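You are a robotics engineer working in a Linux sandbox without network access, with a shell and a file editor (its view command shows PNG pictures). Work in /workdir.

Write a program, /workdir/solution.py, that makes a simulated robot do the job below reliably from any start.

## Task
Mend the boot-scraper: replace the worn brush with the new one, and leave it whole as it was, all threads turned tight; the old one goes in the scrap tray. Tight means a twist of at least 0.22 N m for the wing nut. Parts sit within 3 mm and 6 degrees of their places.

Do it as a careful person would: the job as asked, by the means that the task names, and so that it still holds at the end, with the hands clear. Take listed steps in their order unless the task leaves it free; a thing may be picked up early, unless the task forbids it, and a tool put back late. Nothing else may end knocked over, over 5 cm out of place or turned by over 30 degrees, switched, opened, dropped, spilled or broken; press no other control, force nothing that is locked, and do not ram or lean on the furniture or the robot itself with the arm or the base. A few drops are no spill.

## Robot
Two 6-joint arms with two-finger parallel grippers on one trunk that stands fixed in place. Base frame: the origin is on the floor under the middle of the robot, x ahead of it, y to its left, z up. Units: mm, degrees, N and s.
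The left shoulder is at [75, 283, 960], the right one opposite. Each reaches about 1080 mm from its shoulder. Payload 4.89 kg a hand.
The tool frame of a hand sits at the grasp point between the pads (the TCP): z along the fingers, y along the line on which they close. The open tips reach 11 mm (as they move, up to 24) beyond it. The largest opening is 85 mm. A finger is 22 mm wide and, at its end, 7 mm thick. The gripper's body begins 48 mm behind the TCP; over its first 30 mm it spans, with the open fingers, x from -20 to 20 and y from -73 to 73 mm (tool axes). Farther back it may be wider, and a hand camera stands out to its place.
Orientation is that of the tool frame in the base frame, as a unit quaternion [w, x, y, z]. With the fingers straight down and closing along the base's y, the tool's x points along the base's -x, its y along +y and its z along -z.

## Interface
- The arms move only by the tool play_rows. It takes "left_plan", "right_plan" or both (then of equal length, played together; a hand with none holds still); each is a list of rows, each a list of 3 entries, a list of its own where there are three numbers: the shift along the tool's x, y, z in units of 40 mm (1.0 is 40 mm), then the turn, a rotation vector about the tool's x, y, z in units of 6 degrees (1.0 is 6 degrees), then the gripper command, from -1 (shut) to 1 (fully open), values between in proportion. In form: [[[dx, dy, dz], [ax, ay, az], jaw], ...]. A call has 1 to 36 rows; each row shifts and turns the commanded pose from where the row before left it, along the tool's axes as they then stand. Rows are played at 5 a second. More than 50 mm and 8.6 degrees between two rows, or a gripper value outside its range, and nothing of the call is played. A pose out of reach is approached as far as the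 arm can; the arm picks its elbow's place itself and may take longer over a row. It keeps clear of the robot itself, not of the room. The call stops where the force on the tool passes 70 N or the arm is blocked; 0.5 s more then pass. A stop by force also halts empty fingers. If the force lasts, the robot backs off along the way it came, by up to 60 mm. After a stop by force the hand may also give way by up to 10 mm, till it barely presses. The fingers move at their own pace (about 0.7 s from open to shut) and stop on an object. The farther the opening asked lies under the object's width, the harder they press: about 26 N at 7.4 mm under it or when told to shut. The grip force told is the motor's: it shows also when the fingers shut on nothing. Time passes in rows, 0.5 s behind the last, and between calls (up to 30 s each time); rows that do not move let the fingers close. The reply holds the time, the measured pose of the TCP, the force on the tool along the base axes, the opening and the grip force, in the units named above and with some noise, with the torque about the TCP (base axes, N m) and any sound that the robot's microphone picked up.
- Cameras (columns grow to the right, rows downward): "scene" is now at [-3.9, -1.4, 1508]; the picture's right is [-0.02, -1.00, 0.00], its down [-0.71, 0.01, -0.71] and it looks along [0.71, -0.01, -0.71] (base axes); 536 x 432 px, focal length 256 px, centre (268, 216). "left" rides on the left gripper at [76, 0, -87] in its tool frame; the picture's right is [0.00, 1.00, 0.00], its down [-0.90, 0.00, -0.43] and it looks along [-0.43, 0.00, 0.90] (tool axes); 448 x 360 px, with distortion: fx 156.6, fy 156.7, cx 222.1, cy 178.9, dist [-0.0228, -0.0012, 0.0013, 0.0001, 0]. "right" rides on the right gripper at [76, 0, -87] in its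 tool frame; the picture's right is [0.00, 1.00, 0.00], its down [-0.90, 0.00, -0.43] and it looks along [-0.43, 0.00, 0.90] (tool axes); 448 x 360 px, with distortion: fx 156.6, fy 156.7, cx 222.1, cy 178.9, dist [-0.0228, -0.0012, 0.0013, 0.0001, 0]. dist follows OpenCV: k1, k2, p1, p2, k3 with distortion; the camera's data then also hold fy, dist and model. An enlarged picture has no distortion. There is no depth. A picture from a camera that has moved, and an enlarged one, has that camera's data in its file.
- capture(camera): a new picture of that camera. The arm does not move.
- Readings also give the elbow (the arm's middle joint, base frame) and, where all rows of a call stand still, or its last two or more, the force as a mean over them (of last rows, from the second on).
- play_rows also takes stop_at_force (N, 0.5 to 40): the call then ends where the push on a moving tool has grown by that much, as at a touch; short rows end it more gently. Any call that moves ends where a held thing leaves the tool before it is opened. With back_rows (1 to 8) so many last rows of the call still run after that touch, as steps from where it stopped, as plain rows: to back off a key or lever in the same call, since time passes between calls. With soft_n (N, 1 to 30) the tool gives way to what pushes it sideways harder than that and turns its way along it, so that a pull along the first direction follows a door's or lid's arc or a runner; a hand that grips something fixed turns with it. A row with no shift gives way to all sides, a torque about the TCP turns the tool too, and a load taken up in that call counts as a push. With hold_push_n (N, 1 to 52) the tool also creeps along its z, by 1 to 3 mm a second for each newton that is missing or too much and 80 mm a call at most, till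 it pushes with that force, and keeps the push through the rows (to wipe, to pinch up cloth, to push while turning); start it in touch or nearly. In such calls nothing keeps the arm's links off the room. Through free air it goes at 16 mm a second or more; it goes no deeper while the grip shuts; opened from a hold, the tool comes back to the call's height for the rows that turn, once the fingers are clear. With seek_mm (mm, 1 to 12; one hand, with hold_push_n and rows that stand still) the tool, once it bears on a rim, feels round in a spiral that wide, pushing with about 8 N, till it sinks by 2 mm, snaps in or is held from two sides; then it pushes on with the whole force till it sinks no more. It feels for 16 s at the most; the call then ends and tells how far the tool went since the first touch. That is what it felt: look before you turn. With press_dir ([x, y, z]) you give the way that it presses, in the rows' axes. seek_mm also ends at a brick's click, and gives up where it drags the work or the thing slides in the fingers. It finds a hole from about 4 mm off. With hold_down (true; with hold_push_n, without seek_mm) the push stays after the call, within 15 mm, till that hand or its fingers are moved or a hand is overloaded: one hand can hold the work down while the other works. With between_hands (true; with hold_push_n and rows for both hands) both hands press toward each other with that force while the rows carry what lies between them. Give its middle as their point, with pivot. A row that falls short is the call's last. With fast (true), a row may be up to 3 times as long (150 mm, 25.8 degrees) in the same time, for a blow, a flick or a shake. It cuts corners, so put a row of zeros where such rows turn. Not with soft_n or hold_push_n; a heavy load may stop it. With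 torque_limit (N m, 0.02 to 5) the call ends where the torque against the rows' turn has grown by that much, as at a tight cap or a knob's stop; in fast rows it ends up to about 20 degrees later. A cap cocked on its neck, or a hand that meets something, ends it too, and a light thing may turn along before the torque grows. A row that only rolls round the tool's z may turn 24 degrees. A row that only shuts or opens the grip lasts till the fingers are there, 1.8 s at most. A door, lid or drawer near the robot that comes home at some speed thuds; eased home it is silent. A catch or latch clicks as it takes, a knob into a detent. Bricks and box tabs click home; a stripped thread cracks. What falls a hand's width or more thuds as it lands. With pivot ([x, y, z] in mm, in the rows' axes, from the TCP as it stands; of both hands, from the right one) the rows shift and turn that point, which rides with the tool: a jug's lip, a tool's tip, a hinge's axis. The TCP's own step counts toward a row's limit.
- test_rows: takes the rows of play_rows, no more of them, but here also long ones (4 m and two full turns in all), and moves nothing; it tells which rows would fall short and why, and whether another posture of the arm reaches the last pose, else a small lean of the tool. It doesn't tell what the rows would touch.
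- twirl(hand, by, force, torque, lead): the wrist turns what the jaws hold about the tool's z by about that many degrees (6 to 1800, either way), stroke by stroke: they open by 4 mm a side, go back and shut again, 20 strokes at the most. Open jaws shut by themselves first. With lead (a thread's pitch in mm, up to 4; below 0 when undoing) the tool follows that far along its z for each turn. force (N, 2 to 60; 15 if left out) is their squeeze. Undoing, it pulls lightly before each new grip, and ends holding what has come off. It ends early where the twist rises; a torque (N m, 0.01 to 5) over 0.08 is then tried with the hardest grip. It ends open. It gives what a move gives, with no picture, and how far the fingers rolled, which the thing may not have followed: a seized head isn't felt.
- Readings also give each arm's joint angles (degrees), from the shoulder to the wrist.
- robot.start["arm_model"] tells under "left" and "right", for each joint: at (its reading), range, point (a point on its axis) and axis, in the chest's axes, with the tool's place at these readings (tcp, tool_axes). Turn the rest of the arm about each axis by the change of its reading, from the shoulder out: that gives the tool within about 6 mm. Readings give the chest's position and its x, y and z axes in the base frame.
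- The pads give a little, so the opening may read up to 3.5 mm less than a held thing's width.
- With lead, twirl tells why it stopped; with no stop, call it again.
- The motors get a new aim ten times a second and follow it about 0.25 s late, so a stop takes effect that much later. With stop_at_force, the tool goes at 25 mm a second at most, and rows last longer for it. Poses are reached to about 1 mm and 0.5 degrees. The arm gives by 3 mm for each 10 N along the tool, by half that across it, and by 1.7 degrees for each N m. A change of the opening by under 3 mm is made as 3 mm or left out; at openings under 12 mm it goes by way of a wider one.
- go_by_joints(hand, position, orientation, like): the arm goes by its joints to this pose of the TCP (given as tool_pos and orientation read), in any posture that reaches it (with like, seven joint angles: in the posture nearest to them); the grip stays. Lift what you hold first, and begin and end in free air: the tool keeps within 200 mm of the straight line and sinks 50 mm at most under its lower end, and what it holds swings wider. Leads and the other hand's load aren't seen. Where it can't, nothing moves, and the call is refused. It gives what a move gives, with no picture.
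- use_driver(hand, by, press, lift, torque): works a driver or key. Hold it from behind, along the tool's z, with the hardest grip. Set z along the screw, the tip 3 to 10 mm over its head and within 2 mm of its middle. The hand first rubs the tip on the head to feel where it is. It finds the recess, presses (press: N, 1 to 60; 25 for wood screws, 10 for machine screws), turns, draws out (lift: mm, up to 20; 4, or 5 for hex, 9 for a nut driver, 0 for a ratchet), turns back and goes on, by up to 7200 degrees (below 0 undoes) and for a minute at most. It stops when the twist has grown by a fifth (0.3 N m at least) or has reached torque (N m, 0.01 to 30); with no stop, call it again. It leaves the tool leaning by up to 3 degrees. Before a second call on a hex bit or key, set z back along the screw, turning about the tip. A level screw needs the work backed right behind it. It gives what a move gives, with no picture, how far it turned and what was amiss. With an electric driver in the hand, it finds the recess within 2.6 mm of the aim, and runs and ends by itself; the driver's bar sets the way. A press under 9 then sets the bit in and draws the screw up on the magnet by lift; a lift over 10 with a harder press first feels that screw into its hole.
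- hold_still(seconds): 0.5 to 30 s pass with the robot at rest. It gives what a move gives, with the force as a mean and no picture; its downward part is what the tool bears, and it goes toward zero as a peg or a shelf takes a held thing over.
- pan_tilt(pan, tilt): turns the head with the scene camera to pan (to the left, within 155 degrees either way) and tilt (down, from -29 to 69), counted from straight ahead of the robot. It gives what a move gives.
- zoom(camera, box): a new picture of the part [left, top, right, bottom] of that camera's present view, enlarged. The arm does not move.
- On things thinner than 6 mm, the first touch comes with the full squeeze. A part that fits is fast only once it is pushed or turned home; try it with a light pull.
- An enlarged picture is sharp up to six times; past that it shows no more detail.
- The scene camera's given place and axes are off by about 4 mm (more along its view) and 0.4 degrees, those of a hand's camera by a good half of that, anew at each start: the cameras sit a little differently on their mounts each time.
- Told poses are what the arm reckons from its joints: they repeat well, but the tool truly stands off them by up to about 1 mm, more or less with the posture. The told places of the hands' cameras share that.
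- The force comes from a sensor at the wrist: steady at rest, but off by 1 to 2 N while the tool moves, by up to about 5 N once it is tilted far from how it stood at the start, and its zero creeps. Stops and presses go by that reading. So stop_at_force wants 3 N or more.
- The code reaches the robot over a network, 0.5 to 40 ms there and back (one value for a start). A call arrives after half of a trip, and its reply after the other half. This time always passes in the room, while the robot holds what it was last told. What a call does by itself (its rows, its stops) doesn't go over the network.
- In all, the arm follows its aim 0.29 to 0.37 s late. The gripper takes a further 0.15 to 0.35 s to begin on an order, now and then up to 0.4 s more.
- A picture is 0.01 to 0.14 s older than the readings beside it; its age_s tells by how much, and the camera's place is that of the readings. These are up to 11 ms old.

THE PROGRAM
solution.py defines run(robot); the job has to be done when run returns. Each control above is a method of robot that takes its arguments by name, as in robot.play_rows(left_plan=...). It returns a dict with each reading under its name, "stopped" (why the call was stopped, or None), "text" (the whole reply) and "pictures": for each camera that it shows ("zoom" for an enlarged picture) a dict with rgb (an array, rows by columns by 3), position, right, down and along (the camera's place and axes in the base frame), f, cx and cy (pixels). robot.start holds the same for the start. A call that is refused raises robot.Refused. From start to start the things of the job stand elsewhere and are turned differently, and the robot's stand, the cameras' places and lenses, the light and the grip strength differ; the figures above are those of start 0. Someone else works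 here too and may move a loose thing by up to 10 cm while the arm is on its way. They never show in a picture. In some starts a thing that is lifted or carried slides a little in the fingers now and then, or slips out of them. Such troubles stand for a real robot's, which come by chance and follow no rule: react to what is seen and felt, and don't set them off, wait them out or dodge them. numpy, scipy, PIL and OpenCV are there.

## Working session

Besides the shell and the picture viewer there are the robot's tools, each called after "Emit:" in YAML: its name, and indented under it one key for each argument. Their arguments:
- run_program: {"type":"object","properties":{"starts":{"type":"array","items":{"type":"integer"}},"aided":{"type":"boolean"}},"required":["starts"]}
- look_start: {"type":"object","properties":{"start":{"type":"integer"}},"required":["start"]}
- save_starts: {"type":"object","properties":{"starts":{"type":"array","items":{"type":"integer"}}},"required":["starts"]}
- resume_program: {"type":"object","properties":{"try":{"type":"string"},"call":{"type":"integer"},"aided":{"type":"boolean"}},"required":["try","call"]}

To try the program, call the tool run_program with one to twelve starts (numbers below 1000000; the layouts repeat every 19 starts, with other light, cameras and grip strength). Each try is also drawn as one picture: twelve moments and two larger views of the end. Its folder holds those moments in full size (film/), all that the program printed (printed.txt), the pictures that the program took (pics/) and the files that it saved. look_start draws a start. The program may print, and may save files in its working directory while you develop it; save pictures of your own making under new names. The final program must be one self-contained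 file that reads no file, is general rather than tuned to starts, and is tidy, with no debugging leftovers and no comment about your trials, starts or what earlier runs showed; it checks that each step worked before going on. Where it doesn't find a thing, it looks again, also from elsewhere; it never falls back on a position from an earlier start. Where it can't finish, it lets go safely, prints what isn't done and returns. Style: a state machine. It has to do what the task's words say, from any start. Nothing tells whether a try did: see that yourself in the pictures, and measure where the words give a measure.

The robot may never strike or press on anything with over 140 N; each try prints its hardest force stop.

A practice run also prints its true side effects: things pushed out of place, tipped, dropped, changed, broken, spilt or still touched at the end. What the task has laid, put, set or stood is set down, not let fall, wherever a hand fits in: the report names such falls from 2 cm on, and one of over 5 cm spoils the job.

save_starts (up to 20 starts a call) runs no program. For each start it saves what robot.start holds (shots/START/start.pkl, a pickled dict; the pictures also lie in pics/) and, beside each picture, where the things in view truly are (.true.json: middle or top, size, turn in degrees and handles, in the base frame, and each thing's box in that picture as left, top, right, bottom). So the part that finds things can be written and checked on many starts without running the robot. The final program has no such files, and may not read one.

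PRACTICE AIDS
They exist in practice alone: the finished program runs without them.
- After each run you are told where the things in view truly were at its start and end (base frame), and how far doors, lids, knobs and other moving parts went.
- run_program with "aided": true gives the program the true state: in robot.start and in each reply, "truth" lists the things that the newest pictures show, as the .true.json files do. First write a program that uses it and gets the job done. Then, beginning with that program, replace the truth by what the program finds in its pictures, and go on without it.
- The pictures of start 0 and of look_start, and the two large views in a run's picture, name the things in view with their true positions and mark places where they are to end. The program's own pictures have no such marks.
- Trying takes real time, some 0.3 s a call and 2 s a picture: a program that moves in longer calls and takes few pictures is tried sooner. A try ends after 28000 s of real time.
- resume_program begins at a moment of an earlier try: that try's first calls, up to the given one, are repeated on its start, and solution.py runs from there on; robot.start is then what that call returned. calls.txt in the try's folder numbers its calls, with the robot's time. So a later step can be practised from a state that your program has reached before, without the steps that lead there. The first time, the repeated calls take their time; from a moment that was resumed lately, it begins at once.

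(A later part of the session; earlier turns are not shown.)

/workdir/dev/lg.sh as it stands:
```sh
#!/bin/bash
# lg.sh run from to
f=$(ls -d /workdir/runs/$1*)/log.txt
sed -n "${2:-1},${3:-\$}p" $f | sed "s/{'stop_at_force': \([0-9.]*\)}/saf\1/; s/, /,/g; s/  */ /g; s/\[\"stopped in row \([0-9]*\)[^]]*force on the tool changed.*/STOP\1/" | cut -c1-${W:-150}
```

View /workdir/runs/019_start3/film.png

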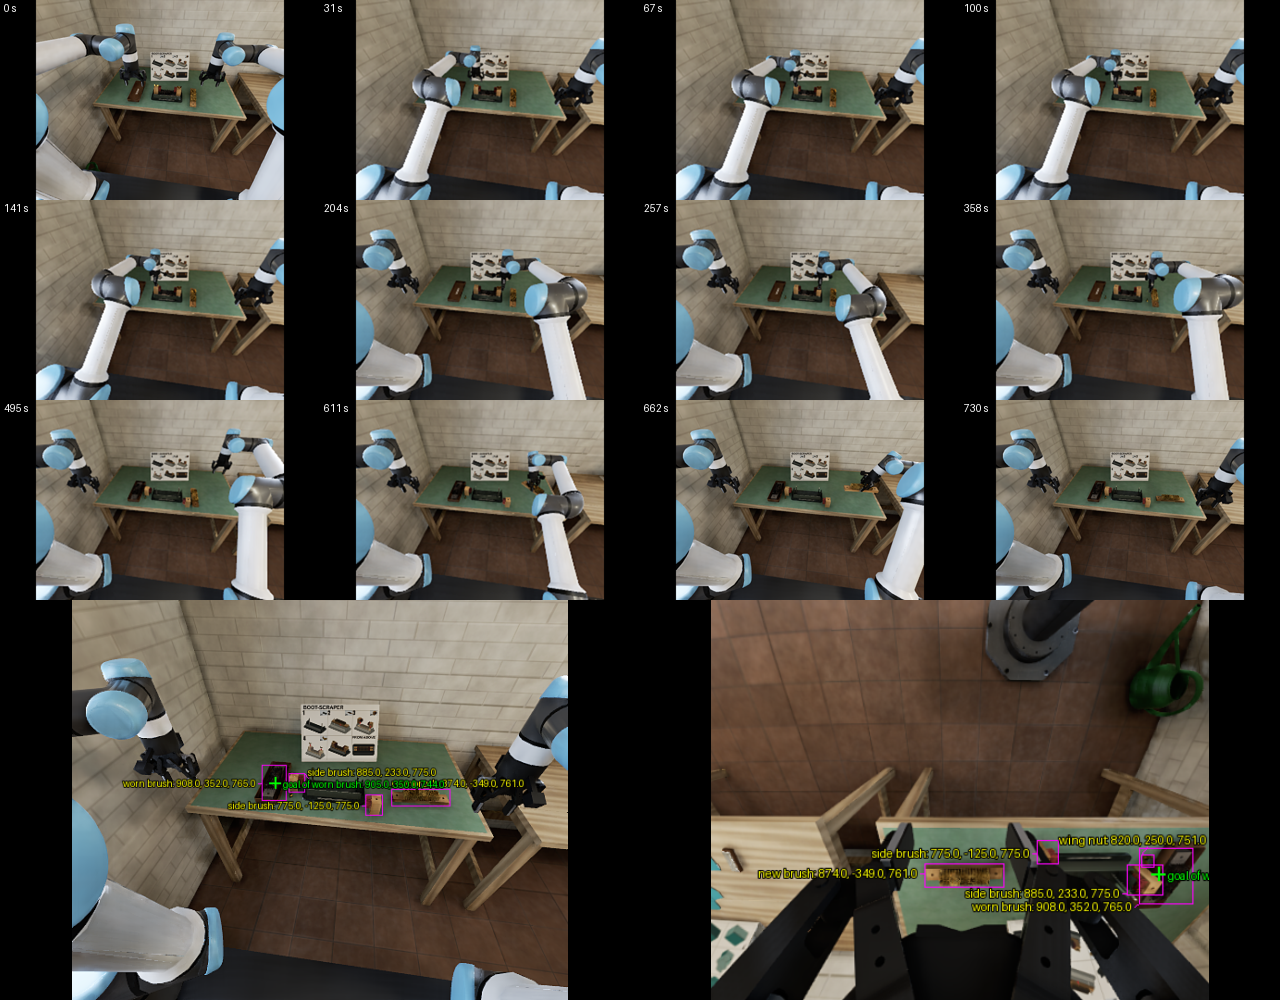

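```bash
cd /workdir && W=190 dev/lg.sh 019_start3 366 378; W=190 dev/lg.sh 019_start3 404 422;  W=190 dev/lg.sh 019_start3 448 490
```

```text
STATE choose call 302 t485.9 worn brush>tray cpu 15
 #303 t489.2 l n12 p[479.9,468.4,1081.9] y0.1 l0.1 F[0.6,-0.1,0.2] T[0.02,0.11,-0.01] w66.4 
STATE take_anyhow call 303 t489.2 new brush>seat cpu 15
 #304 t492.7 r n11 p[902.0,-348.2,1019.4] y0.1 l0.3 F[-0.5,-0.1,0.2] T[0.0,-0.07,-0.01] w70.8 
 #306 t494.7 r n1 p[902.1,-348.6,1019.1] y0.1 l0.2 F[-0.2,0.2,0.1] T[-0.05,-0.04,-0.01] w66.8 
 #307 t496.5 r n6 p[883.3,-196.5,889.9] y-4.4 l0.4 F[-0.4,-0.2,0.3] T[0.04,-0.08,-0.01] w66.8 
 #308 t497.6 r n2 p[883.5,-196.2,832.8] y-4.4 l0.4 F[-0.1,-0.1,0.5] T[0.0,-0.01,-0.02] w66.8 
 #309 t500.0 r n14 saf10 p[882.8,-196.5,799.0] y-4.4 l0.3 F[-2.2,0.8,5.5] T[-0.22,-0.02,-0.07] w66.8 STOP10
take_anyhow: the fingers met something beside the new brush
STATE recover call 309 t500.0 new brush>seat cpu 17
 #310 t501.3 r n1 p[883.1,-196.5,797.7] y-4.4 l0.1 F[-0.1,0.3,-0.1] T[-0.05,-0.02,0.0] w84.8 
 #311 t505.7 r n19 saf15 p[882.9,-196.6,889.1] y-4.4 l0.1 F[-0.1,-0.3,-0.1] T[0.04,0.0,-0.01] w84.8 
STATE choose call 311 t505.7 new brush>seat cpu 17
STATE take_anyhow call 329 t527.7 new brush>seat cpu 20
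 #330 t532.2 r n7 p[901.0,-349.4,1019.2] y-0.1 l0.1 F[0.0,0.2,-0.1] T[-0.05,-0.01,-0.01] w84.8 
 #332 t534.4 r n1 p[901.1,-349.7,1018.9] y-0.1 l0.2 F[0.1,-0.1,0.0] T[0.0,0.01,0.0] w65.9 
 #333 t536.0 r n5 p[885.1,-209.1,890.5] y0.8 l0.0 F[0.0,-0.3,0.3] T[0.07,-0.03,0.0] w65.9 
 #334 t537.1 r n2 p[885.2,-209.0,833.4] y0.8 l0.1 F[0.0,-0.2,0.8] T[0.04,-0.01,0.0] w65.9 
 #335 t540.7 r n15 saf10 p[885.3,-209.1,762.2] y0.8 l0.1 F[-0.1,-0.2,-0.3] T[0.02,-0.03,0.01] w65.9 
 #336 t542.6 r n1 p[885.3,-209.4,762.7] y0.8 l0.3 F[-0.9,-0.2,2.0] T[-0.08,-0.03,0.01] w54.0 
 #337 t545.7 r n12 saf15 p[885.4,-209.1,807.0] y0.8 l0.2 F[-0.6,-0.2,-2.3] T[0.03,-0.08,0.0] w54.0 
STATE choose call 337 t545.7 new brush>seat cpu 21
STATE set_right call 337 t545.7 new brush>seat cpu 21
 #338 t546.9 r n3 p[885.2,-209.1,877.0] y0.8 l0.2 F[-0.6,0.0,-2.0] T[0.0,-0.09,-0.02] w54.0 
 #339 t548.6 r n4 p[866.3,-351.0,877.7] y-19.6 l0.2 F[-0.5,0.2,-2.3] T[-0.02,-0.07,-0.02] w54.0 
 #340 t549.6 r n2 p[866.6,-351.2,822.9] y-20.0 l0.2 F[-0.1,-0.2,-1.6] T[0.04,-0.04,0.0] w54.0 
 #341 t550.9 r n3 saf6 p[867.0,-351.3,807.6] y-20.0 l0.1 F[-0.3,-0.1,-1.5] T[0.01,-0.05,0.0] w54.0 
 #342 t553.1 r n8 saf6 p[866.7,-351.0,770.7] y-20.0 l0.1 F[-0.5,-0.4,-1.6] T[0.08,-0.07,0.0] w54.0 
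 #343 t556.4 r n22 saf7.0 p[867.1,-350.8,762.7] y-20.0 l0.1 F[-1.3,0.0,0.3] T[-0.01,-0.28,0.0] w54.0 STOP14
 #344 t558.1 r n1 p[867.0,-350.8,762.6] y-20.0 l0.2 F[-0.3,0.0,0.2] T[-0.01,-0.05,0.0] w66.4 
 #345 t559.9 r n6 p[866.5,-350.8,892.7] y-20.0 l0.2 F[0.0,-0.2,-0.4] T[0.03,-0.02,0.0] w66.4 
STATE choose call 345 t559.9 new brush>seat cpu 21
STATE choose call 364 t581.7 new brush>seat cpu 25
STATE pick_up call 364 t581.7 new brush>seat cpu 25
 #365 t586.6 r n12 p[827.9,-85.8,890.4] y-90.2 l0.3 F[0.2,-0.7,-0.3] T[0.1,0.01,-0.02] w85.3 
FIT pic366 stud q0.65 [885.53 -55.81 106.5 ] yaw 0.1 tilt 0.0 
 #367 t588.5 r n5 p[795.9,101.9,890.0] y-90.0 l0.3 F[0.4,0.0,0.0] T[0.0,0.05,-0.01] w85.3 
FIT pic368 stud q0.48 [879.29 155.29 106.5 ] yaw 0.1 tilt 0.0 
 #369 t596.1 r n35 p[866.4,-353.0,894.8] y160.2 l24.9 F[0.9,0.0,1.2] T[0.01,0.19,-0.02] w85.3 
FIT pic370 gold q0.96 [ 866.65 -351.84 -0. ] yaw -20.0 tilt 0.0 | T new brush [866.0,-350.0] z0.0 y160.0 t0
 #371 t597.2 r n1 p[866.2,-351.5,894.5] y160.0 l24.8 F[0.9,-0.6,0.7] T[0.09,0.16,-0.01] w85.3 
 #372 t598.5 r n1 p[866.2,-351.5,894.5] y159.8 l24.7 F[0.6,-0.6,0.8] T[0.1,0.13,0.0] w66.4 
 #373 t600.0 r n4 p[866.5,-351.8,812.2] y159.9 l25.2 F[0.7,-0.6,1.0] T[0.1,0.15,0.01] w66.4 
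 #374 t602.6 r n10 saf10 p[866.7,-351.8,764.2] y159.9 l25.2 F[0.8,-0.5,1.1] T[0.11,0.17,0.0] w66.4 
 #375 t604.5 r n1 p[866.6,-351.7,764.3] y159.9 l25.3 F[0.5,-0.7,1.4] T[0.23,0.31,-0.01] w54.0 
FIT pic376 gold q0.94 [ 866.61 -351.94 -1.05] yaw -20.3 tilt 0.4 | T new brush [866.0,-351.0] z0.0 y160.0 t0
STATE choose call 376 t604.5 new brush>seat cpu 25
STATE put_on call 376 t604.5 new brush>seat cpu 25
 #377 t606.2 r n5 p[866.9,-351.9,880.6] y159.9 l25.2 F[1.1,-0.9,-1.9] T[0.12,0.14,0.01] w54.0 
 #378 t607.0 r n1 p[872.7,-352.4,879.7] y159.9 l25.2 F[0.7,-0.5,-1.2] T[0.08,0.13,0.0] w54.0 
 #379 t611.3 r n32 p[870.6,-352.3,879.4] y35.9 l25.0 F[-1.3,-0.9,-2.2] T[0.13,-0.17,0.01] w54.0 ['right hand out of reach,approached as far as the arm can: row 17 (row 17: joint 3 at its end
 #380 t612.1 r n16 p[868.7,-344.5,880.0] y33.5 l24.3 F[-0.2,-0.7,-1.8] T[0.1,-0.05,-0.02] w54.0 ['right hand out of reach,approached as far as the arm can: row 1 (row 1: joint 3 at its end (
put_on: the right hand did not get to its goal
STATE recover call 380 t612.1 new brush>seat cpu 25
FIT pic381 gold q0.63 [ 868.31 -344.95 114.91] yaw -146.3 tilt 1.4 | T new brush [869.0,-344.0] z114.0 y34.0 t1
FIT tufts q0.36 [ 867.75 -345.34 110.79] yaw -146.3 tilt 0.9
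FIT pic381 gold q0.80 [ 868.56 -344.97 111.23] yaw -146.2 tilt 0.9 | T new brush [869.0,-344.0] z114.0 y34.0 t1
FIT tufts q0.53 [ 868.9 -344.72 113.67] yaw -146.2 tilt 0.6
FIT pic381 gold q0.88 [ 869.29 -344.53 114.45] yaw -146.2 tilt 0.6 | T new brush [869.0,-344.0] z114.0 y34.0 t1
 #382 t613.3 r n2 saf15 p[862.5,-346.9,880.8] y34.0 l24.0 F[-1.0,-0.6,-2.3] T[0.08,-0.13,0.02] w54.0 
 #383 t614.6 r n16 p[855.5,-309.2,880.3] y18.8 l23.8 F[-1.2,-0.4,-2.6] T[0.06,-0.15,0.01] w54.0 ['right hand out of reach,approached as far as the arm can: row 3 (row 3: joint 3 at its end (
recover: the right hand did not get to its goal
STATE recover call 383 t614.6 new brush>seat cpu 25
FIT pic384 gold q0.78 [ 856.56 -309.29 112.72] yaw -160.9 tilt 0.6 | T new brush [856.0,-309.0] z113.0 y19.0 t1
FIT tufts q0.59 [ 857.03 -309.09 115.94] yaw -160.9 tilt 1.8
FIT pic384 gold q0.94 [ 856.93 -309.12 116.43] yaw -160.9 tilt 1.8 | T new brush [856.0,-309.0] z113.0 y19.0 t1
FIT tufts q0.59 [ 856.83 -309.16 115.69] yaw -160.9 tilt 1.4
FIT pic384 gold q0.94 [ 856.95 -309.13 115.77] yaw -160.9 tilt 1.4 | T new brush [856.0,-309.0] z113.0 y19.0 t1
 #385 t615.8 r n2 saf15 p[846.3,-311.6,881.0] y18.8 l23.5 F[-1.0,-0.2,-2.1] T[0.03,-0.14,0.02] w54.0 
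 #386 t619.2 r n14 p[826.4,-45.3,882.7] y-88.3 l25.1 F[-0.9,1.5,-3.2] T[-0.11,-0.12,-0.08] w54.0 
FIT pic387 stud q0.00 [875.51 -65.21 106.5 ] yaw 1.7 tilt 0.0 
 #388 t621.1 r n6 p[740.6,49.1,989.5] y-88.2 l25.2 F[-0.8,1.8,-2.5] T[-0.17,-0.08,-0.09] w54.0 
COL pic389 scraper q0.44 [996.33 86.65 0. ] yaw 18.0 tilt 0.0 
 #390 t625.2 r n15 p[803.6,-371.7,940.4] y-88.2 l25.2 F[-1.5,1.9,-3.0] T[-0.16,-0.18,-0.1] w54.0 
COL pic392 scraper q0.76 [880.83 51.65 0. ] yaw -3.0 tilt 0.0 
```

```bash
cd /workdir && grep -n "^[a-z_]*:" runs/019_start12/log.txt runs/019_start11/log.txt | cut -c1-150; n=$(grep -n "lay_down: something" runs/019_start12/log.txt | cut -d: -f1); W=190 dev/lg.sh 019_start12 $((n-32)) $((n+22))
```

```text
runs/019_start12/log.txt:251:lay_down: something is in the way of the right side brush
runs/019_start12/log.txt:389:pick_up: the fingers met something beside the new brush
runs/019_start12/log.txt:643:take_anyhow: the fingers cannot get at the right wing nut
runs/019_start11/log.txt:467:pick_up: the left side brush is not where it was left
 #194 t344.9 r n1 p[617.5,-249.3,766.2] y4.8 l1.5 F[-0.8,0.3,0.3] T[-0.03,-0.14,-0.01] w58.0 
 #195 t346.1 r n2 p[617.4,-249.4,800.8] y4.8 l1.4 F[-1.2,0.5,-0.1] T[-0.06,-0.16,-0.03] w58.0 
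 #196 t347.6 r n4 p[616.8,-249.2,889.9] y4.8 l1.4 F[-1.1,0.3,-0.5] T[-0.04,-0.16,-0.04] w58.0 
 #197 t350.5 r n11 p[619.4,-249.5,890.1] y89.9 l0.2 F[-0.8,0.3,0.1] T[-0.03,-0.13,-0.02] w58.0 
 #198 t351.9 r n3 p[619.5,-249.3,799.9] y89.8 l0.2 F[-0.8,0.1,0.1] T[-0.02,-0.13,0.0] w58.0 
FIT pic199 nut q0.66 [ 618.35 -249.13 -0. ] yaw -0.6 tilt 0.0 | T wing nut [618.0,-249.0] z0.0 y0.0 t0
STATE choose call 199 t351.9 right wing nut>bench cpu 12
STATE find_parking call 199 t351.9 right side brush>bench cpu 12
 #200 t353.5 r n4 p[619.3,-249.4,890.0] y89.8 l0.1 F[-0.9,-0.1,-0.1] T[0.01,-0.14,-0.03] w58.0 
 #201 t356.6 r n12 p[721.3,-237.1,944.1] y-0.2 l0.2 F[-1.2,0.2,0.1] T[-0.03,-0.18,-0.03] w58.0 
STATE choose call 202 t356.6 right side brush>bench cpu 12
STATE pick_up call 202 t356.6 right side brush>bench cpu 12
 #203 t358.4 r n1 p[722.1,-237.2,944.3] y-0.1 l0.1 F[-1.2,0.1,0.0] T[-0.01,-0.18,-0.02] w85.2 
 #204 t361.6 r n12 p[685.3,-154.1,897.0] y89.8 l0.2 F[-0.8,0.2,0.5] T[-0.03,-0.13,-0.01] w85.2 
FIT pic205 block q0.63 [ 685.29 -154.67 30. ] yaw 89.9 tilt 0.0 | T side brush [685.0,-143.0] z30.0 y90.0 t0
 #206 t362.6 r n1 p[685.3,-154.1,896.9] y89.8 l0.1 F[-0.6,0.1,0.4] T[0.0,-0.09,-0.02] w85.2 
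 #207 t363.9 r n1 p[685.3,-154.1,896.9] y89.8 l0.1 F[-0.3,-0.2,0.6] T[0.04,-0.06,-0.02] w70.0 
 #208 t365.0 r n2 p[685.2,-154.6,869.5] y89.8 l0.1 F[-0.8,0.4,0.3] T[-0.05,-0.12,-0.02] w70.0 
 #209 t367.6 r n9 saf10 p[684.8,-154.9,826.9] y89.8 l0.1 F[-0.3,0.3,0.6] T[-0.02,-0.06,-0.01] w70.0 
 #210 t369.8 r n1 p[684.8,-154.9,826.9] y89.8 l0.1 F[-0.3,0.3,0.6] T[-0.05,-0.07,-0.01] w54.0 
 #211 t372.9 r n12 saf10 p[685.2,-155.1,871.7] y89.8 l0.3 F[-1.1,0.1,-1.2] T[-0.02,-0.16,-0.03] w54.0 
FIT pic212 block q0.33 [ 685.83 -154.39 71. ] yaw 89.9 tilt 1.1 | T side brush [686.0,-144.0] z55.0 y90.0 t0
FIT pic212 block q0.30 [ 685.58 -153.65 61.35] yaw 89.8 tilt 3.6 | T side brush [686.0,-144.0] z55.0 y90.0 t0
 #213 t376.0 r n11 saf10 p[685.0,-154.8,912.6] y89.8 l0.3 F[-0.7,0.4,-1.6] T[-0.07,-0.12,-0.04] w54.0 
FIT pic214 block q0.27 [ 685.55 -154.31 112.56] yaw 89.8 tilt 1.3 | T side brush [685.0,-143.0] z96.0 y90.0 t0
FIT pic214 block q0.27 [ 685.28 -156.92 102.56] yaw 89.8 tilt 4.6 | T side brush [685.0,-143.0] z96.0 y90.0 t0
STATE choose call 214 t376.0 right side brush>bench cpu 12
STATE lay_down call 214 t376.0 right side brush>bench cpu 12
FIT pic215 block q0.28 [ 685.55 -154.29 112.49] yaw 89.8 tilt 1.3 | T side brush [685.0,-143.0] z96.0 y90.0 t0
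FIT pic215 block q0.26 [ 685.35 -157.13 103.05] yaw 89.8 tilt 4.7 | T side brush [685.0,-143.0] z96.0 y90.0 t0
 #216 t378.1 r n5 p[684.5,-236.4,912.0] y90.0 l1.1 F[-1.8,14.8,-0.6] T[0.37,-0.01,0.02] w54.0 
 #217 t379.2 r n13 saf8 p[684.3,-236.7,912.1] y89.9 l0.7 F[-1.5,1.2,1.0] T[-0.16,-0.09,0.0] w54.0 STOP3
lay_down: something is in the way of the right side brush
STATE recover call 217 t379.2 right side brush>bench cpu 12
FIT pic218 block q0.18 [ 684.31 -230.62 116.15] yaw 89.9 tilt 2.5 | T side brush [685.0,-218.0] z92.0 y90.0 t17
FIT pic218 block q0.41 [ 684.09 -219.92 102.96] yaw 89.9 tilt 17.6 | T side brush [685.0,-218.0] z92.0 y90.0 t17
 #219 t380.9 r n4 saf15 p[684.5,-236.9,929.4] y89.8 l1.0 F[-1.1,0.4,-1.1] T[-0.06,-0.14,-0.04] w54.0 
STATE choose call 219 t380.9 right side brush>bench cpu 13
STATE find_parking call 219 t380.9 right side brush>bench cpu 13
 #220 t382.1 r n2 p[686.0,-196.9,944.2] y90.0 l1.3 F[-0.9,0.0,-1.1] T[-0.02,-0.15,-0.02] w54.0 
STATE choose call 221 t382.1 right side brush>bench cpu 13
STATE lay_down call 221 t382.1 right side brush>bench cpu 13
FIT pic222 block q0.58 [ 686.26 -178.04 131.25] yaw 89.9 tilt 17.9 | T side brush [687.0,-178.0] z124.0 y90.0 t18
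 #223 t384.2 r n5 saf8 p[686.2,-197.2,923.7] y89.8 l1.3 F[-0.8,0.6,-0.9] T[-0.1,-0.1,0.01] w54.0 
 #224 t386.1 r n6 p[685.3,-306.6,923.8] y90.0 l16.3 F[-0.4,0.8,-1.3] T[-0.12,-0.03,-0.01] w54.0 
FIT pic225 block q0.20 [ 685.86 -310.75 106.53] yaw 90.0 tilt 2.2 | T side brush [686.0,-290.0] z104.0 y90.0 t24
FIT pic225 block q0.51 [ 685.44 -293.97 109.45] yaw 89.9 tilt 16.0 | T side brush [686.0,-290.0] z104.0 y90.0 t24
 #226 t389.6 r n13 saf6 p[685.4,-302.1,859.3] y89.9 l32.3 F[0.3,0.6,-1.2] T[-0.06,0.04,-0.02] w54.0 
FIT pic227 block q0.65 [ 685.51 -307.18 43.29] yaw 89.7 tilt 3.0 | T side brush [686.0,-296.0] z42.0 y90.0 t8
 #228 t392.0 r n8 saf6 p[685.2,-301.1,823.0] y89.9 l34.8 F[0.3,0.3,-1.3] T[-0.02,0.05,-0.02] w54.0 
 #229 t394.8 r n22 saf4.0 p[685.3,-301.4,815.7] y89.9 l35.4 F[0.6,0.2,0.2] T[-0.12,0.06,-0.06] w54.0 STOP11
 #230 t396.3 r n1 p[685.3,-301.4,815.7] y89.9 l35.4 F[0.8,0.1,-0.2] T[-0.02,0.12,-0.05] w70.8 
 #231 t397.6 r n3 p[685.0,-301.3,886.1] y90.0 l35.2 F[0.4,0.3,0.1] T[-0.02,0.04,-0.05] w70.8 
 #232 t398.6 r n1 p[684.9,-301.3,889.3] y90.0 l35.3 F[0.5,0.8,-0.3] T[-0.09,0.07,-0.07] w70.8 
 #233 t400.3 r n5 p[684.5,-310.6,889.6] y89.7 l0.4 F[-0.6,0.4,0.1] T[-0.06,-0.09,-0.02] w70.8 
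```

```bash
cd /workdir && cat dev/showfit.py dev/mont.py; ls runs/019_start3/pics | sed -n 1,8p; W=190 dev/lg.sh 019_start11 458 500;  W=190 dev/lg.sh 019_start12 376 392
```

```text
import sys; sys.path.insert(0,'/workdir/dev')
from common import *
n=sys.argv[1]; S=SHAPES(); ims=[]; k=float(os.environ.get('K',1.5))
for p in sys.argv[2:]:
    fs=[f for f in fits(n) if f['pic']==int(p)]
    if not fs:
        im=np.array(Image.open(picmap(n)[int(p)]).convert('RGB')); ims.append(cv2.resize(im,None,fx=k,fy=k,interpolation=cv2.INTER_CUBIC)); continue
    f=fs[-1]; ims.append(overlay(view_of(n,f),[(S[f['name']],f['at'])],k,f"{p} {f['name']} q{f['q']:.2f}"))
sheet(ims,int(os.environ.get('C',2)))
import sys
from PIL import Image, ImageDraw
out=sys.argv[1]; cols=int(sys.argv[2]); sc=float(sys.argv[3]); fs=sys.argv[4:]
ims=[Image.open(f).convert('RGB') for f in fs]
ims=[i.resize((int(i.width*sc),int(i.height*sc)),Image.LANCZOS) for i in ims]
w=max(i.width for i in ims);h=max(i.height for i in ims)
W=Image.new('RGB',(w*cols,h*((len(ims)+cols-1)//cols)))
for k,i in enumerate(ims):
    ImageDraw.Draw(i).text((3,3),'/'.join(fs[k].split('/')[-3:]).replace('pics/',''),fill=(255,255,0))
    W.paste(i,((k%cols)*w,(k//cols)*h))
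W.save(out)
000_left.json
000_left.png
000_right.json
000_right.png
000_scene.json
000_scene.png
003_scene.json
003_scene.png
STATE choose call 364 t599.6 right side brush>seat cpu 16
 #365 t603.1 r n13 p[479.8,-321.7,1079.5] y-0.1 l0.1 F[-0.4,0.1,0.4] T[-0.03,-0.06,0.01] w70.9 
STATE pick_up call 365 t603.1 left side brush>seat cpu 16
 #366 t604.5 l n1 p[480.5,518.3,1081.1] y-0.1 l0.2 F[-0.3,0.3,0.5] T[-0.07,-0.03,-0.02] w85.2 
 #367 t608.0 l n13 p[769.3,168.2,891.2] y-90.1 l0.2 F[-0.3,0.3,0.4] T[-0.06,-0.03,-0.02] w85.2 
FIT pic368 stud q0.73 [834.36 205.07 106.5 ] yaw 0.2 tilt 0.0 
 #369 t609.5 l n4 p[832.9,294.6,890.7] y-90.1 l0.3 F[-0.4,0.3,0.3] T[-0.08,-0.07,-0.04] w85.2 
 #370 t610.4 l n1 p[833.2,294.8,869.5] y-90.1 l0.1 F[-0.3,-0.2,0.5] T[0.02,-0.03,-0.02] w85.2 
FIT pic371 block q0.21 [824.72 300.88 -0. ] yaw -91.8 tilt 0.0 
pick_up: the left side brush is not where it was left
STATE recover call 371 t610.4 left side brush>seat cpu 16
 #372 t612.2 l n5 saf15 p[832.9,294.6,890.9] y-90.1 l0.2 F[-0.3,0.1,0.4] T[-0.02,-0.03,-0.04] w85.2 
STATE choose call 372 t612.2 left side brush>seat cpu 16
STATE search call 372 t612.2 left side brush>seat cpu 16
 #373 t613.5 l n3 p[832.6,294.1,948.8] y-90.1 l0.2 F[-0.7,0.2,0.2] T[-0.04,-0.09,-0.02] w85.2 
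 #374 t616.6 l n12 p[789.8,393.7,971.9] y0.2 l0.3 F[-0.6,0.0,0.1] T[0.01,-0.07,-0.02] w85.2 
 #376 t618.5 l n6 p[788.8,173.0,971.2] y0.1 l0.3 F[0.1,-0.3,0.4] T[-0.01,0.03,-0.03] w85.2 
 #378 t620.0 l n4 p[864.8,283.5,970.5] y0.1 l0.1 F[-0.1,0.4,0.1] T[-0.05,-0.02,-0.03] w85.2 
 #380 t622.8 l n3 p[864.4,179.9,948.2] y0.1 l0.3 F[-0.4,0.0,0.7] T[-0.03,-0.04,-0.01] w85.2 
 #381 t623.9 l n2 p[864.8,180.8,900.5] y0.1 l0.0 F[-0.2,-0.3,0.4] T[0.02,-0.01,-0.02] w85.2 
 #383 t625.0 l n2 p[864.6,181.0,948.0] y0.1 l0.0 F[-0.5,0.3,0.2] T[-0.07,-0.04,-0.02] w85.2 
 #384 t626.4 l n3 p[833.1,290.6,948.4] y-0.3 l0.3 F[-0.1,-0.2,0.3] T[0.01,0.0,-0.02] w85.2 
 #385 t627.5 l n2 p[832.9,290.6,900.9] y0.1 l0.2 F[0.0,-0.1,0.5] T[-0.02,0.02,-0.02] w85.2 
 #387 t628.7 l n2 p[833.1,290.9,948.0] y0.1 l0.2 F[-0.3,0.4,0.6] T[-0.06,-0.05,-0.04] w85.2 
 #388 t630.0 l n3 p[865.2,401.2,947.9] y0.1 l0.3 F[-0.2,0.2,0.5] T[-0.03,-0.04,-0.02] w85.2 
 #389 t631.1 l n2 p[864.7,401.1,900.4] y0.1 l0.2 F[-0.1,0.1,0.0] T[-0.04,-0.01,0.0] w85.2 
FIT pic382 block q0.66 [883.9 300.91 0.29] yaw -86.3 tilt 0.6 | T side brush [885.0,290.0] z0.0 y-86.0 t0 mount [ 1.9 -2.84 -2.06 0.04 0.12 -0.12]
FIT pic382 block q0.66 [883.88 300.91 0.29] yaw -86.3 tilt 0.6 | T side brush [885.0,290.0] z0.0 y-86.0 t0 mount [ 1.9 -2.84 -2.06 0.04 0.12 -0.12]
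FIT pic382 block q0.66 [883.91 300.89 0.29] yaw -86.3 tilt 0.6 | T side brush [885.0,290.0] z0.0 y-86.0 t0 mount [ 1.9 -2.84 -2.06 0.04 0.12 -0.12]
FIT pic382 block q0.65 [883.9 300.9 0.29] yaw -86.3 tilt 0.6 | T side brush [885.0,290.0] z0.0 y-86.0 t0 mount [ 1.9 -2.84 -2.06 0.04 0.12 -0.12]
FIT pic382 block q0.12 [899.34 305.53 5.15] yaw -93.6 tilt 18.6 | T side brush [885.0,290.0] z0.0 y-86.0 t0 mount [ 1.9 -2.84 -2.06 0.04 0.12 -0.12]
FIT pic382 block q0.17 [920.6 309.47 18.38] yaw -86.8 tilt 53.4 mount [ 1.9 -2.84 -2.06 0.04 0.12 -0.12]
FIT pic382 block q0.63 [883.88 300.99 0.32] yaw -86.4 tilt 0.5 | T side brush [885.0,290.0] z0.0 y-86.0 t0 mount [ 1.9 -2.84 -2.06 0.04 0.12 -0.12]
FIT pic382 block q0.16 [924.72 308.8 28.65] yaw -86.6 tilt 71.9 mount [ 1.9 -2.84 -2.06 0.04 0.12 -0.12]
FIT pic382 block q0.14 [871.55 308.59 78.63] yaw -165.6 tilt 165.2 mount [ 1.9 -2.84 -2.06 0.04 0.12 -0.12]
FIT pic382 block q0.26 [848.62 295.72 29.08] yaw -90.0 tilt 71.5 mount [ 1.9 -2.84 -2.06 0.04 0.12 -0.12]
FIT pic382 block q0.17 [925.05 308.77 32.92] yaw -88.0 tilt 79.4 mount [ 1.9 -2.84 -2.06 0.04 0.12 -0.12]
STATE choose call 390 t631.1 left side brush>seat cpu 19
STATE pick_up call 390 t631.1 left side brush>seat cpu 19
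 #391 t636.1 l n12 p[772.0,170.5,890.8] y-90.2 l0.3 F[-0.2,-0.1,0.6] T[0.0,-0.02,-0.01] w85.2 
FIT pic392 stud q0.67 [834.06 204.68 106.5 ] yaw 0.2 tilt 0.0 
 #393 t637.8 l n5 p[883.9,300.9,891.4] y-86.4 l0.1 F[-0.6,0.1,0.4] T[-0.05,-0.07,-0.02] w85.2 
 #394 t638.7 l n1 p[883.9,301.4,868.6] y-86.4 l0.2 F[-0.2,-0.3,0.7] T[0.02,-0.02,-0.01] w85.2 
 #302 t503.6 l n8 p[480.4,306.6,1081.3] y0.0 l0.2 F[0.0,-0.4,-0.1] T[0.07,0.02,0.0] w66.4 
STATE pick_up call 302 t503.6 new brush>seat cpu 16
 #303 t504.9 r n1 p[479.8,-469.7,1079.5] y0.0 l0.2 F[-1.1,0.7,0.1] T[-0.08,-0.15,-0.01] w85.2 
 #304 t508.2 r n12 p[624.7,-250.0,890.1] y-90.2 l0.0 F[-1.1,0.4,0.5] T[-0.07,-0.16,-0.01] w85.2 
FIT pic305 stud q0.72 [ 685.2 -218.96 106.5 ] yaw -1.6 tilt 0.0 
 #306 t510.2 r n6 p[629.5,-39.6,889.7] y-90.2 l0.2 F[-1.0,0.1,0.0] T[-0.01,-0.16,-0.01] w85.2 
FIT pic307 stud q0.79 [691.11 -9.06 106.5 ] yaw -1.6 tilt 0.0 
 #308 t514.2 r n16 p[641.9,-440.0,894.1] y33.1 l0.2 F[-1.1,0.6,0.2] T[-0.09,-0.14,-0.02] w85.2 
FIT pic309 gold q0.79 [ 641.04 -439.19 0. ] yaw 33.0 tilt 0.0 | T new brush [641.0,-440.0] z0.0 y-147.0 t0
 #310 t515.2 r n1 p[640.8,-439.4,894.2] y33.0 l0.3 F[-0.8,0.7,0.6] T[-0.09,-0.11,-0.02] w85.2 
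 #311 t516.7 r n1 p[640.8,-439.5,894.2] y33.0 l0.3 F[-1.0,0.5,0.7] T[-0.06,-0.14,-0.03] w66.4 
 #312 t518.2 r n4 p[641.8,-438.7,811.6] y33.0 l0.4 F[-0.9,0.4,0.4] T[-0.04,-0.15,0.01] w66.4 
 #313 t520.0 r n10 saf10 p[642.4,-439.0,798.4] y33.0 l0.6 F[-1.4,1.5,3.0] T[-0.23,-0.19,-0.02] w66.4 STOP6
pick_up: the fingers met something beside the new brush
STATE recover call 313 t520.0 new brush>seat cpu 16
 #314 t521.3 r n1 p[642.1,-439.1,797.6] y32.9 l0.0 F[-0.8,0.6,0.7] T[-0.07,-0.13,-0.02] w85.2 
 #315 t525.8 r n19 saf15 p[641.5,-438.9,888.6] y32.9 l0.0 F[-0.9,0.6,0.0] T[-0.09,-0.16,-0.03] w85.2 
```

```bash
cd /workdir && cat dev/common.py | head -50; K=1.4 python3 dev/showfit.py 019_start3 366 368 387 394 2>&1 | tail -3; cp /tmp/m.png /tmp/a.png 2>/dev/null; K=1.4 python3 dev/showfit.py 019_start12 212 214 218 309 2>&1 | tail -3
```

```text
import sys,glob,json,time,pickle; sys.path.insert(0,'/workdir/dev')
from vis import load
from PIL import Image
exec(''.join(open(f).read() for f in sorted(glob.glob('/workdir/src/*.py'))))
np.set_printoptions(precision=2,suppress=True,linewidth=200)
def overlay(view,items,k=2,text=None):
    im=cv2.resize(view.rgb.astype(np.uint8),None,fx=k,fy=k,interpolation=cv2.INTER_CUBIC)
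    for shape,at in items:
        pts,_=visible_edges(shape,at,view)
        for p in view.pixels(apply(at,pts)): cv2.circle(im,(int(((p[0]+.5)*k-.5)*16),int(((p[1]+.5)*k-.5)*16)),int(10*max(k,1.4)),(0,255,255),-1,cv2.LINE_AA,4)
    if text: cv2.putText(im,text,(3,14),0,.45,(255,255,0),1,cv2.LINE_AA)
    return im
def sheet(ims,cols,out='/workdir/pics/m.png'):
    h=max(i.shape[0] for i in ims); w=max(i.shape[1] for i in ims)
    W=np.zeros((h*((len(ims)+cols-1)//cols),w*cols,3),np.uint8)
    for k,i in enumerate(ims): W[(k//cols)*h:(k//cols)*h+i.shape[0],(k%cols)*w:(k%cols)*w+i.shape[1]]=i
    Image.fromarray(W).save(out)
import os
def rundir(n): return glob.glob(f'/workdir/runs/{n}*')[0]
def picmap(n):
    d=rundir(n); calls=[int(l.split()[0]) for l in open(d+'/calls.txt') if l.split() and l.split()[-1] in('zoom','capture')]
    pics=sorted((f for f in glob.glob(d+'/pics/*.png') if not os.path.basename(f).startswith('000')),key=lambda f:int(os.path.basename(f).split('_')[0]))
    return dict(zip(calls[len(calls)-len(pics):],pics))
def fits(n): return pickle.load(open(rundir(n)+'/dev.pkl','rb'))['fits']
def view_of(n,f):
    v=View(load(picmap(n)[f['pic']]),740,f['mount'].copy(),f['blockers']); v.told=f['told'].copy(); return v
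SHAPES=lambda: dict(nut=nut_shape(),block=block_shape(),worn=brush_shape('grey','dark'),straw=brush_shape('wood','gold'),scraper=scraper_shape(),tray=tray_shape(),stud=stud_shape())
    f=fs[-1]; ims.append(overlay(view_of(n,f),[(S[f['name']],f['at'])],k,f"{p} {f['name']} q{f['q']:.2f}"))
                                                ~^^^^^^^^^^^
KeyError: 'gold'
```

```bash
cd /workdir && sed -i "s/worn=brush_shape('grey','dark'),straw=brush_shape('wood','gold')/dark=brush_shape('grey','dark'),gold=brush_shape('wood','gold'),worn=brush_shape('grey','dark'),straw=brush_shape('wood','gold')/" dev/common.py && K=1.3 python3 dev/showfit.py 019_start3 366 368 387 370 && cp pics/m.png pics/a.png; K=1.3 python3 dev/showfit.py 019_start12 212 214 218 309 && cp pics/m.png pics/b.png
```

```text
(no output)
```

View /workdir/pics/a.png

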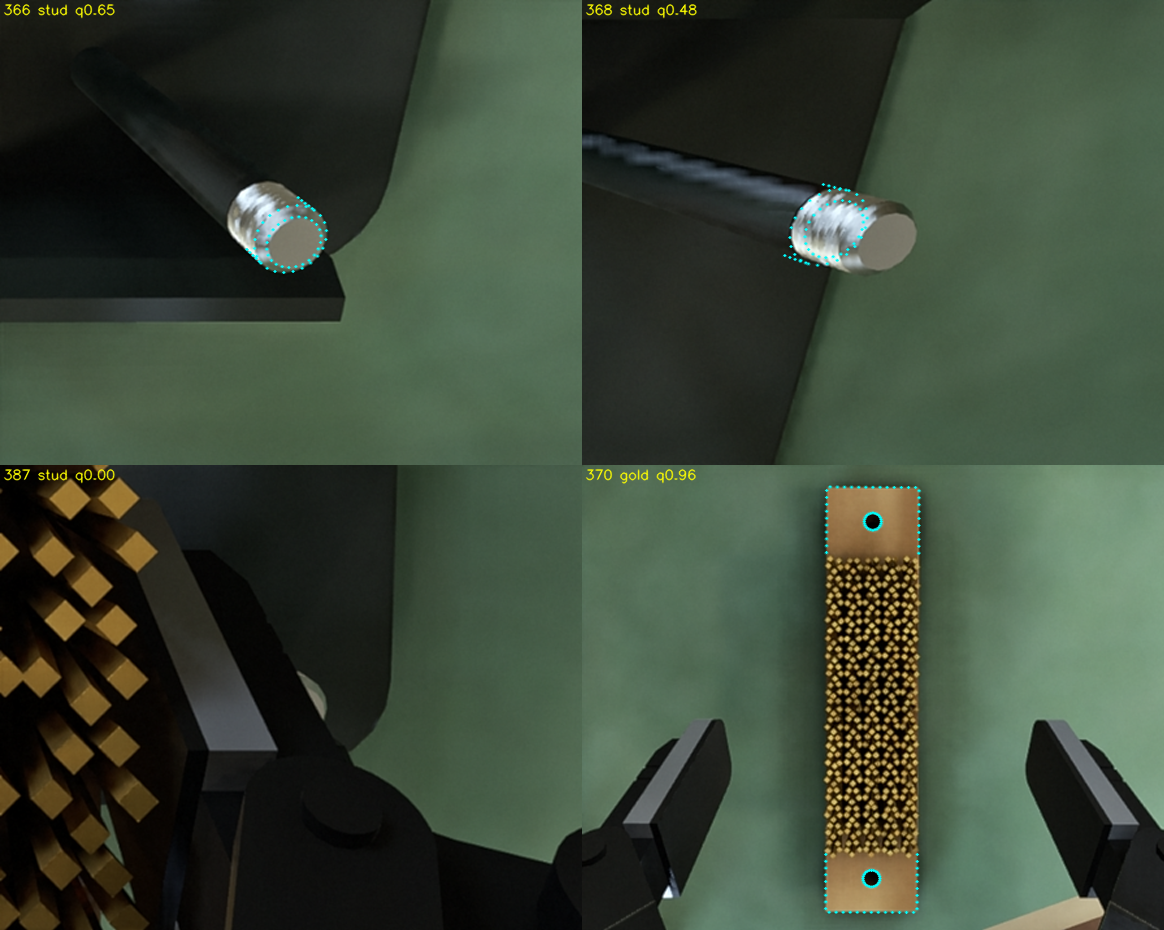

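View /workdir/pics/b.png

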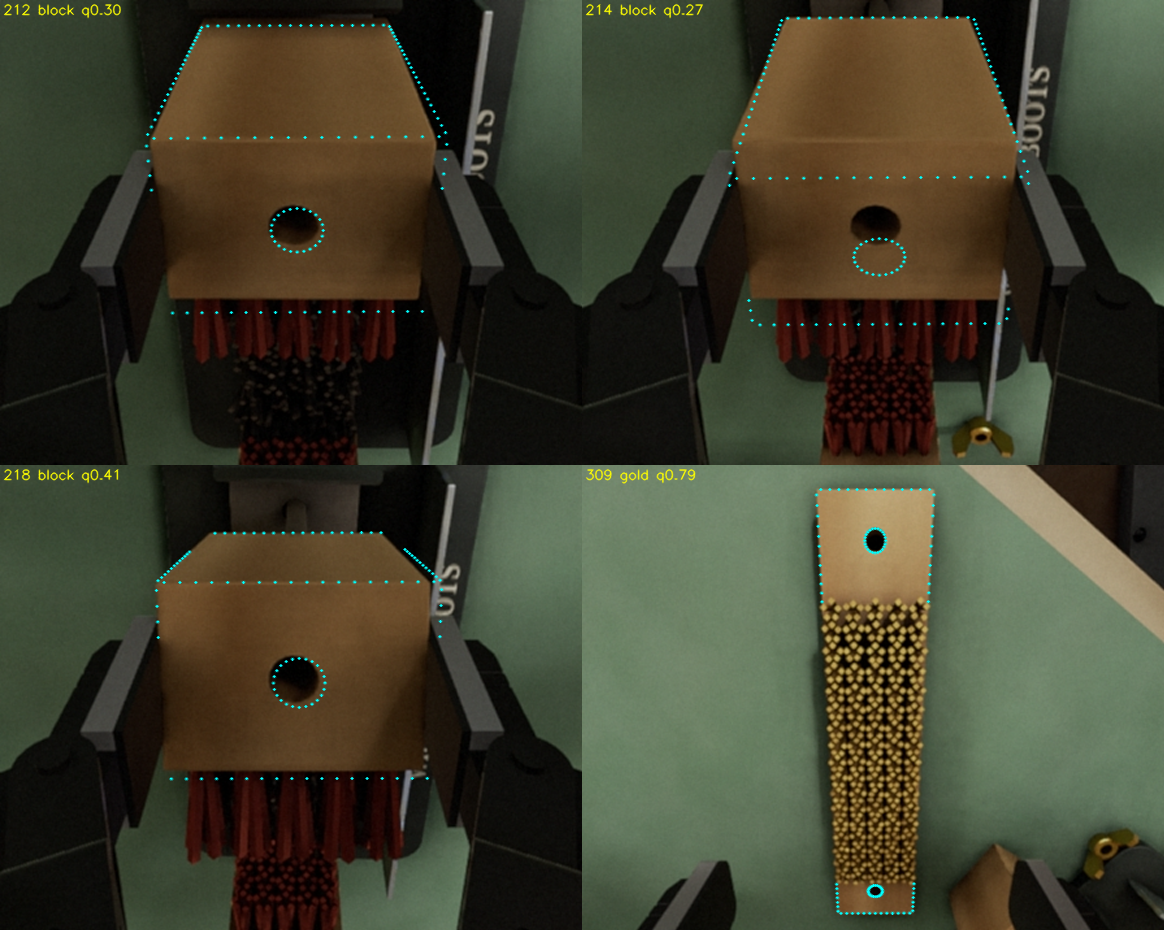

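```bash
cd /workdir && for r in 019_start11 019_start15; do grep "STATE [^c]\|FIT pic[0-9]* stud" runs/$r/log.txt | sed -n '/worn brush>tray/,$p' | cut -c1-75 | awk '/STATE/{printf "%s ", $2; next}{print $4,$5,$6,$7,$8}'; echo; done; W=170 dev/lg.sh 019_start12 414 432 | grep -v "^FIT pic3[0-3]"
```

```text
pick_up q0.59 [833.81 204.09 106.5 ]
q0.72 [833.66 -6.74 106.5 ]
lay_down pick_up q0.66 [833.5 -5.35 106.5 ]
q0.70 [834.04 204.58 106.5 ]
put_on slide_down q0.74 [833.98 -6.69 106.5 ]
q0.69 [832.99 205.57 106.5 ]
q0.70 [833.98 -5.83 106.5 ]
q0.72 [833.2 205.46 106.5 ]
pick_up q0.67 [833.49 -6.18 106.5 ]
put_on slide_down pick_up q0.73 [834.36 205.07 106.5 ]
recover search pick_up q0.67 [834.06 204.68 106.5 ]
put_on slide_down pick_up q0.57 [833.63 204.03 106.5 ]
put_on start_thread screw_on tighten pick_up q0.67 [832.86 -8.62 106.5 ]
put_on start_thread screw_on tighten finish 
pick_up q0.64 [785.74 103.29 106.5 ]
q0.65 [ 784.11 -107.14 106.5
lay_down pick_up q0.66 [ 782.35 -107.29 106.5
q0.62 [783.38 102.68 106.5 ]
put_on slide_down q0.63 [ 782.23 -107.24 106.5
q0.66 [783.37 103.03 106.5 ]
pick_up q0.61 [ 782.41 -107.26 106.5
put_on slide_down pick_up q0.60 [785.57 103.27 106.5 ]
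put_on slide_down pick_up q0.51 [785.67 103.23 106.5 ]
put_on start_thread screw_on tighten pick_up q0.57 [ 782.29 -107.48 106.5
put_on start_thread screw_on tighten finish 
STATE choose call 333 t548.3 new brush>seat cpu 19
STATE pick_up call 333 t548.3 new brush>seat cpu 19
 #334 t553.3 r n12 p[624.5,-249.6,889.6] y-90.2 l0.1 F[-0.4,0.8,0.3] T[-0.09,-0.08,-0.02] w85.2 
 #336 t555.3 r n6 p[630.9,-40.1,889.4] y-90.1 l0.2 F[-0.7,0.8,0.7] T[-0.09,-0.13,-0.03] w85.2 
 #338 t559.3 r n16 p[632.9,-506.2,894.5] y33.4 l0.4 F[-1.1,1.0,0.3] T[-0.13,-0.16,-0.02] w85.2 
 #340 t560.3 r n1 p[633.0,-506.2,894.5] y33.2 l0.2 F[-1.0,0.7,0.2] T[-0.09,-0.13,-0.03] w85.2 
 #341 t561.8 r n1 p[633.0,-506.1,894.5] y33.2 l0.3 F[-1.1,0.7,0.5] T[-0.09,-0.16,-0.02] w66.4 
 #342 t563.4 r n4 p[632.0,-506.1,811.3] y33.2 l0.3 F[-0.9,0.6,0.2] T[-0.08,-0.14,-0.02] w66.4 
 #343 t566.1 r n10 saf10 p[633.0,-506.4,764.1] y33.2 l0.3 F[-1.0,0.6,0.5] T[-0.06,-0.17,-0.02] w66.4 
 #344 t568.3 r n1 p[632.9,-506.2,764.2] y33.4 l0.1 F[-1.5,1.1,2.5] T[-0.12,-0.13,0.04] w54.0 
FIT pic345 gold q0.81 [ 632.15 -506.82 -0.67] yaw -146.6 tilt 0.1 | T new brush [632.0,-507.0] z0.0 y-147.0 t0
STATE choose call 345 t568.3 new brush>seat cpu 19
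```

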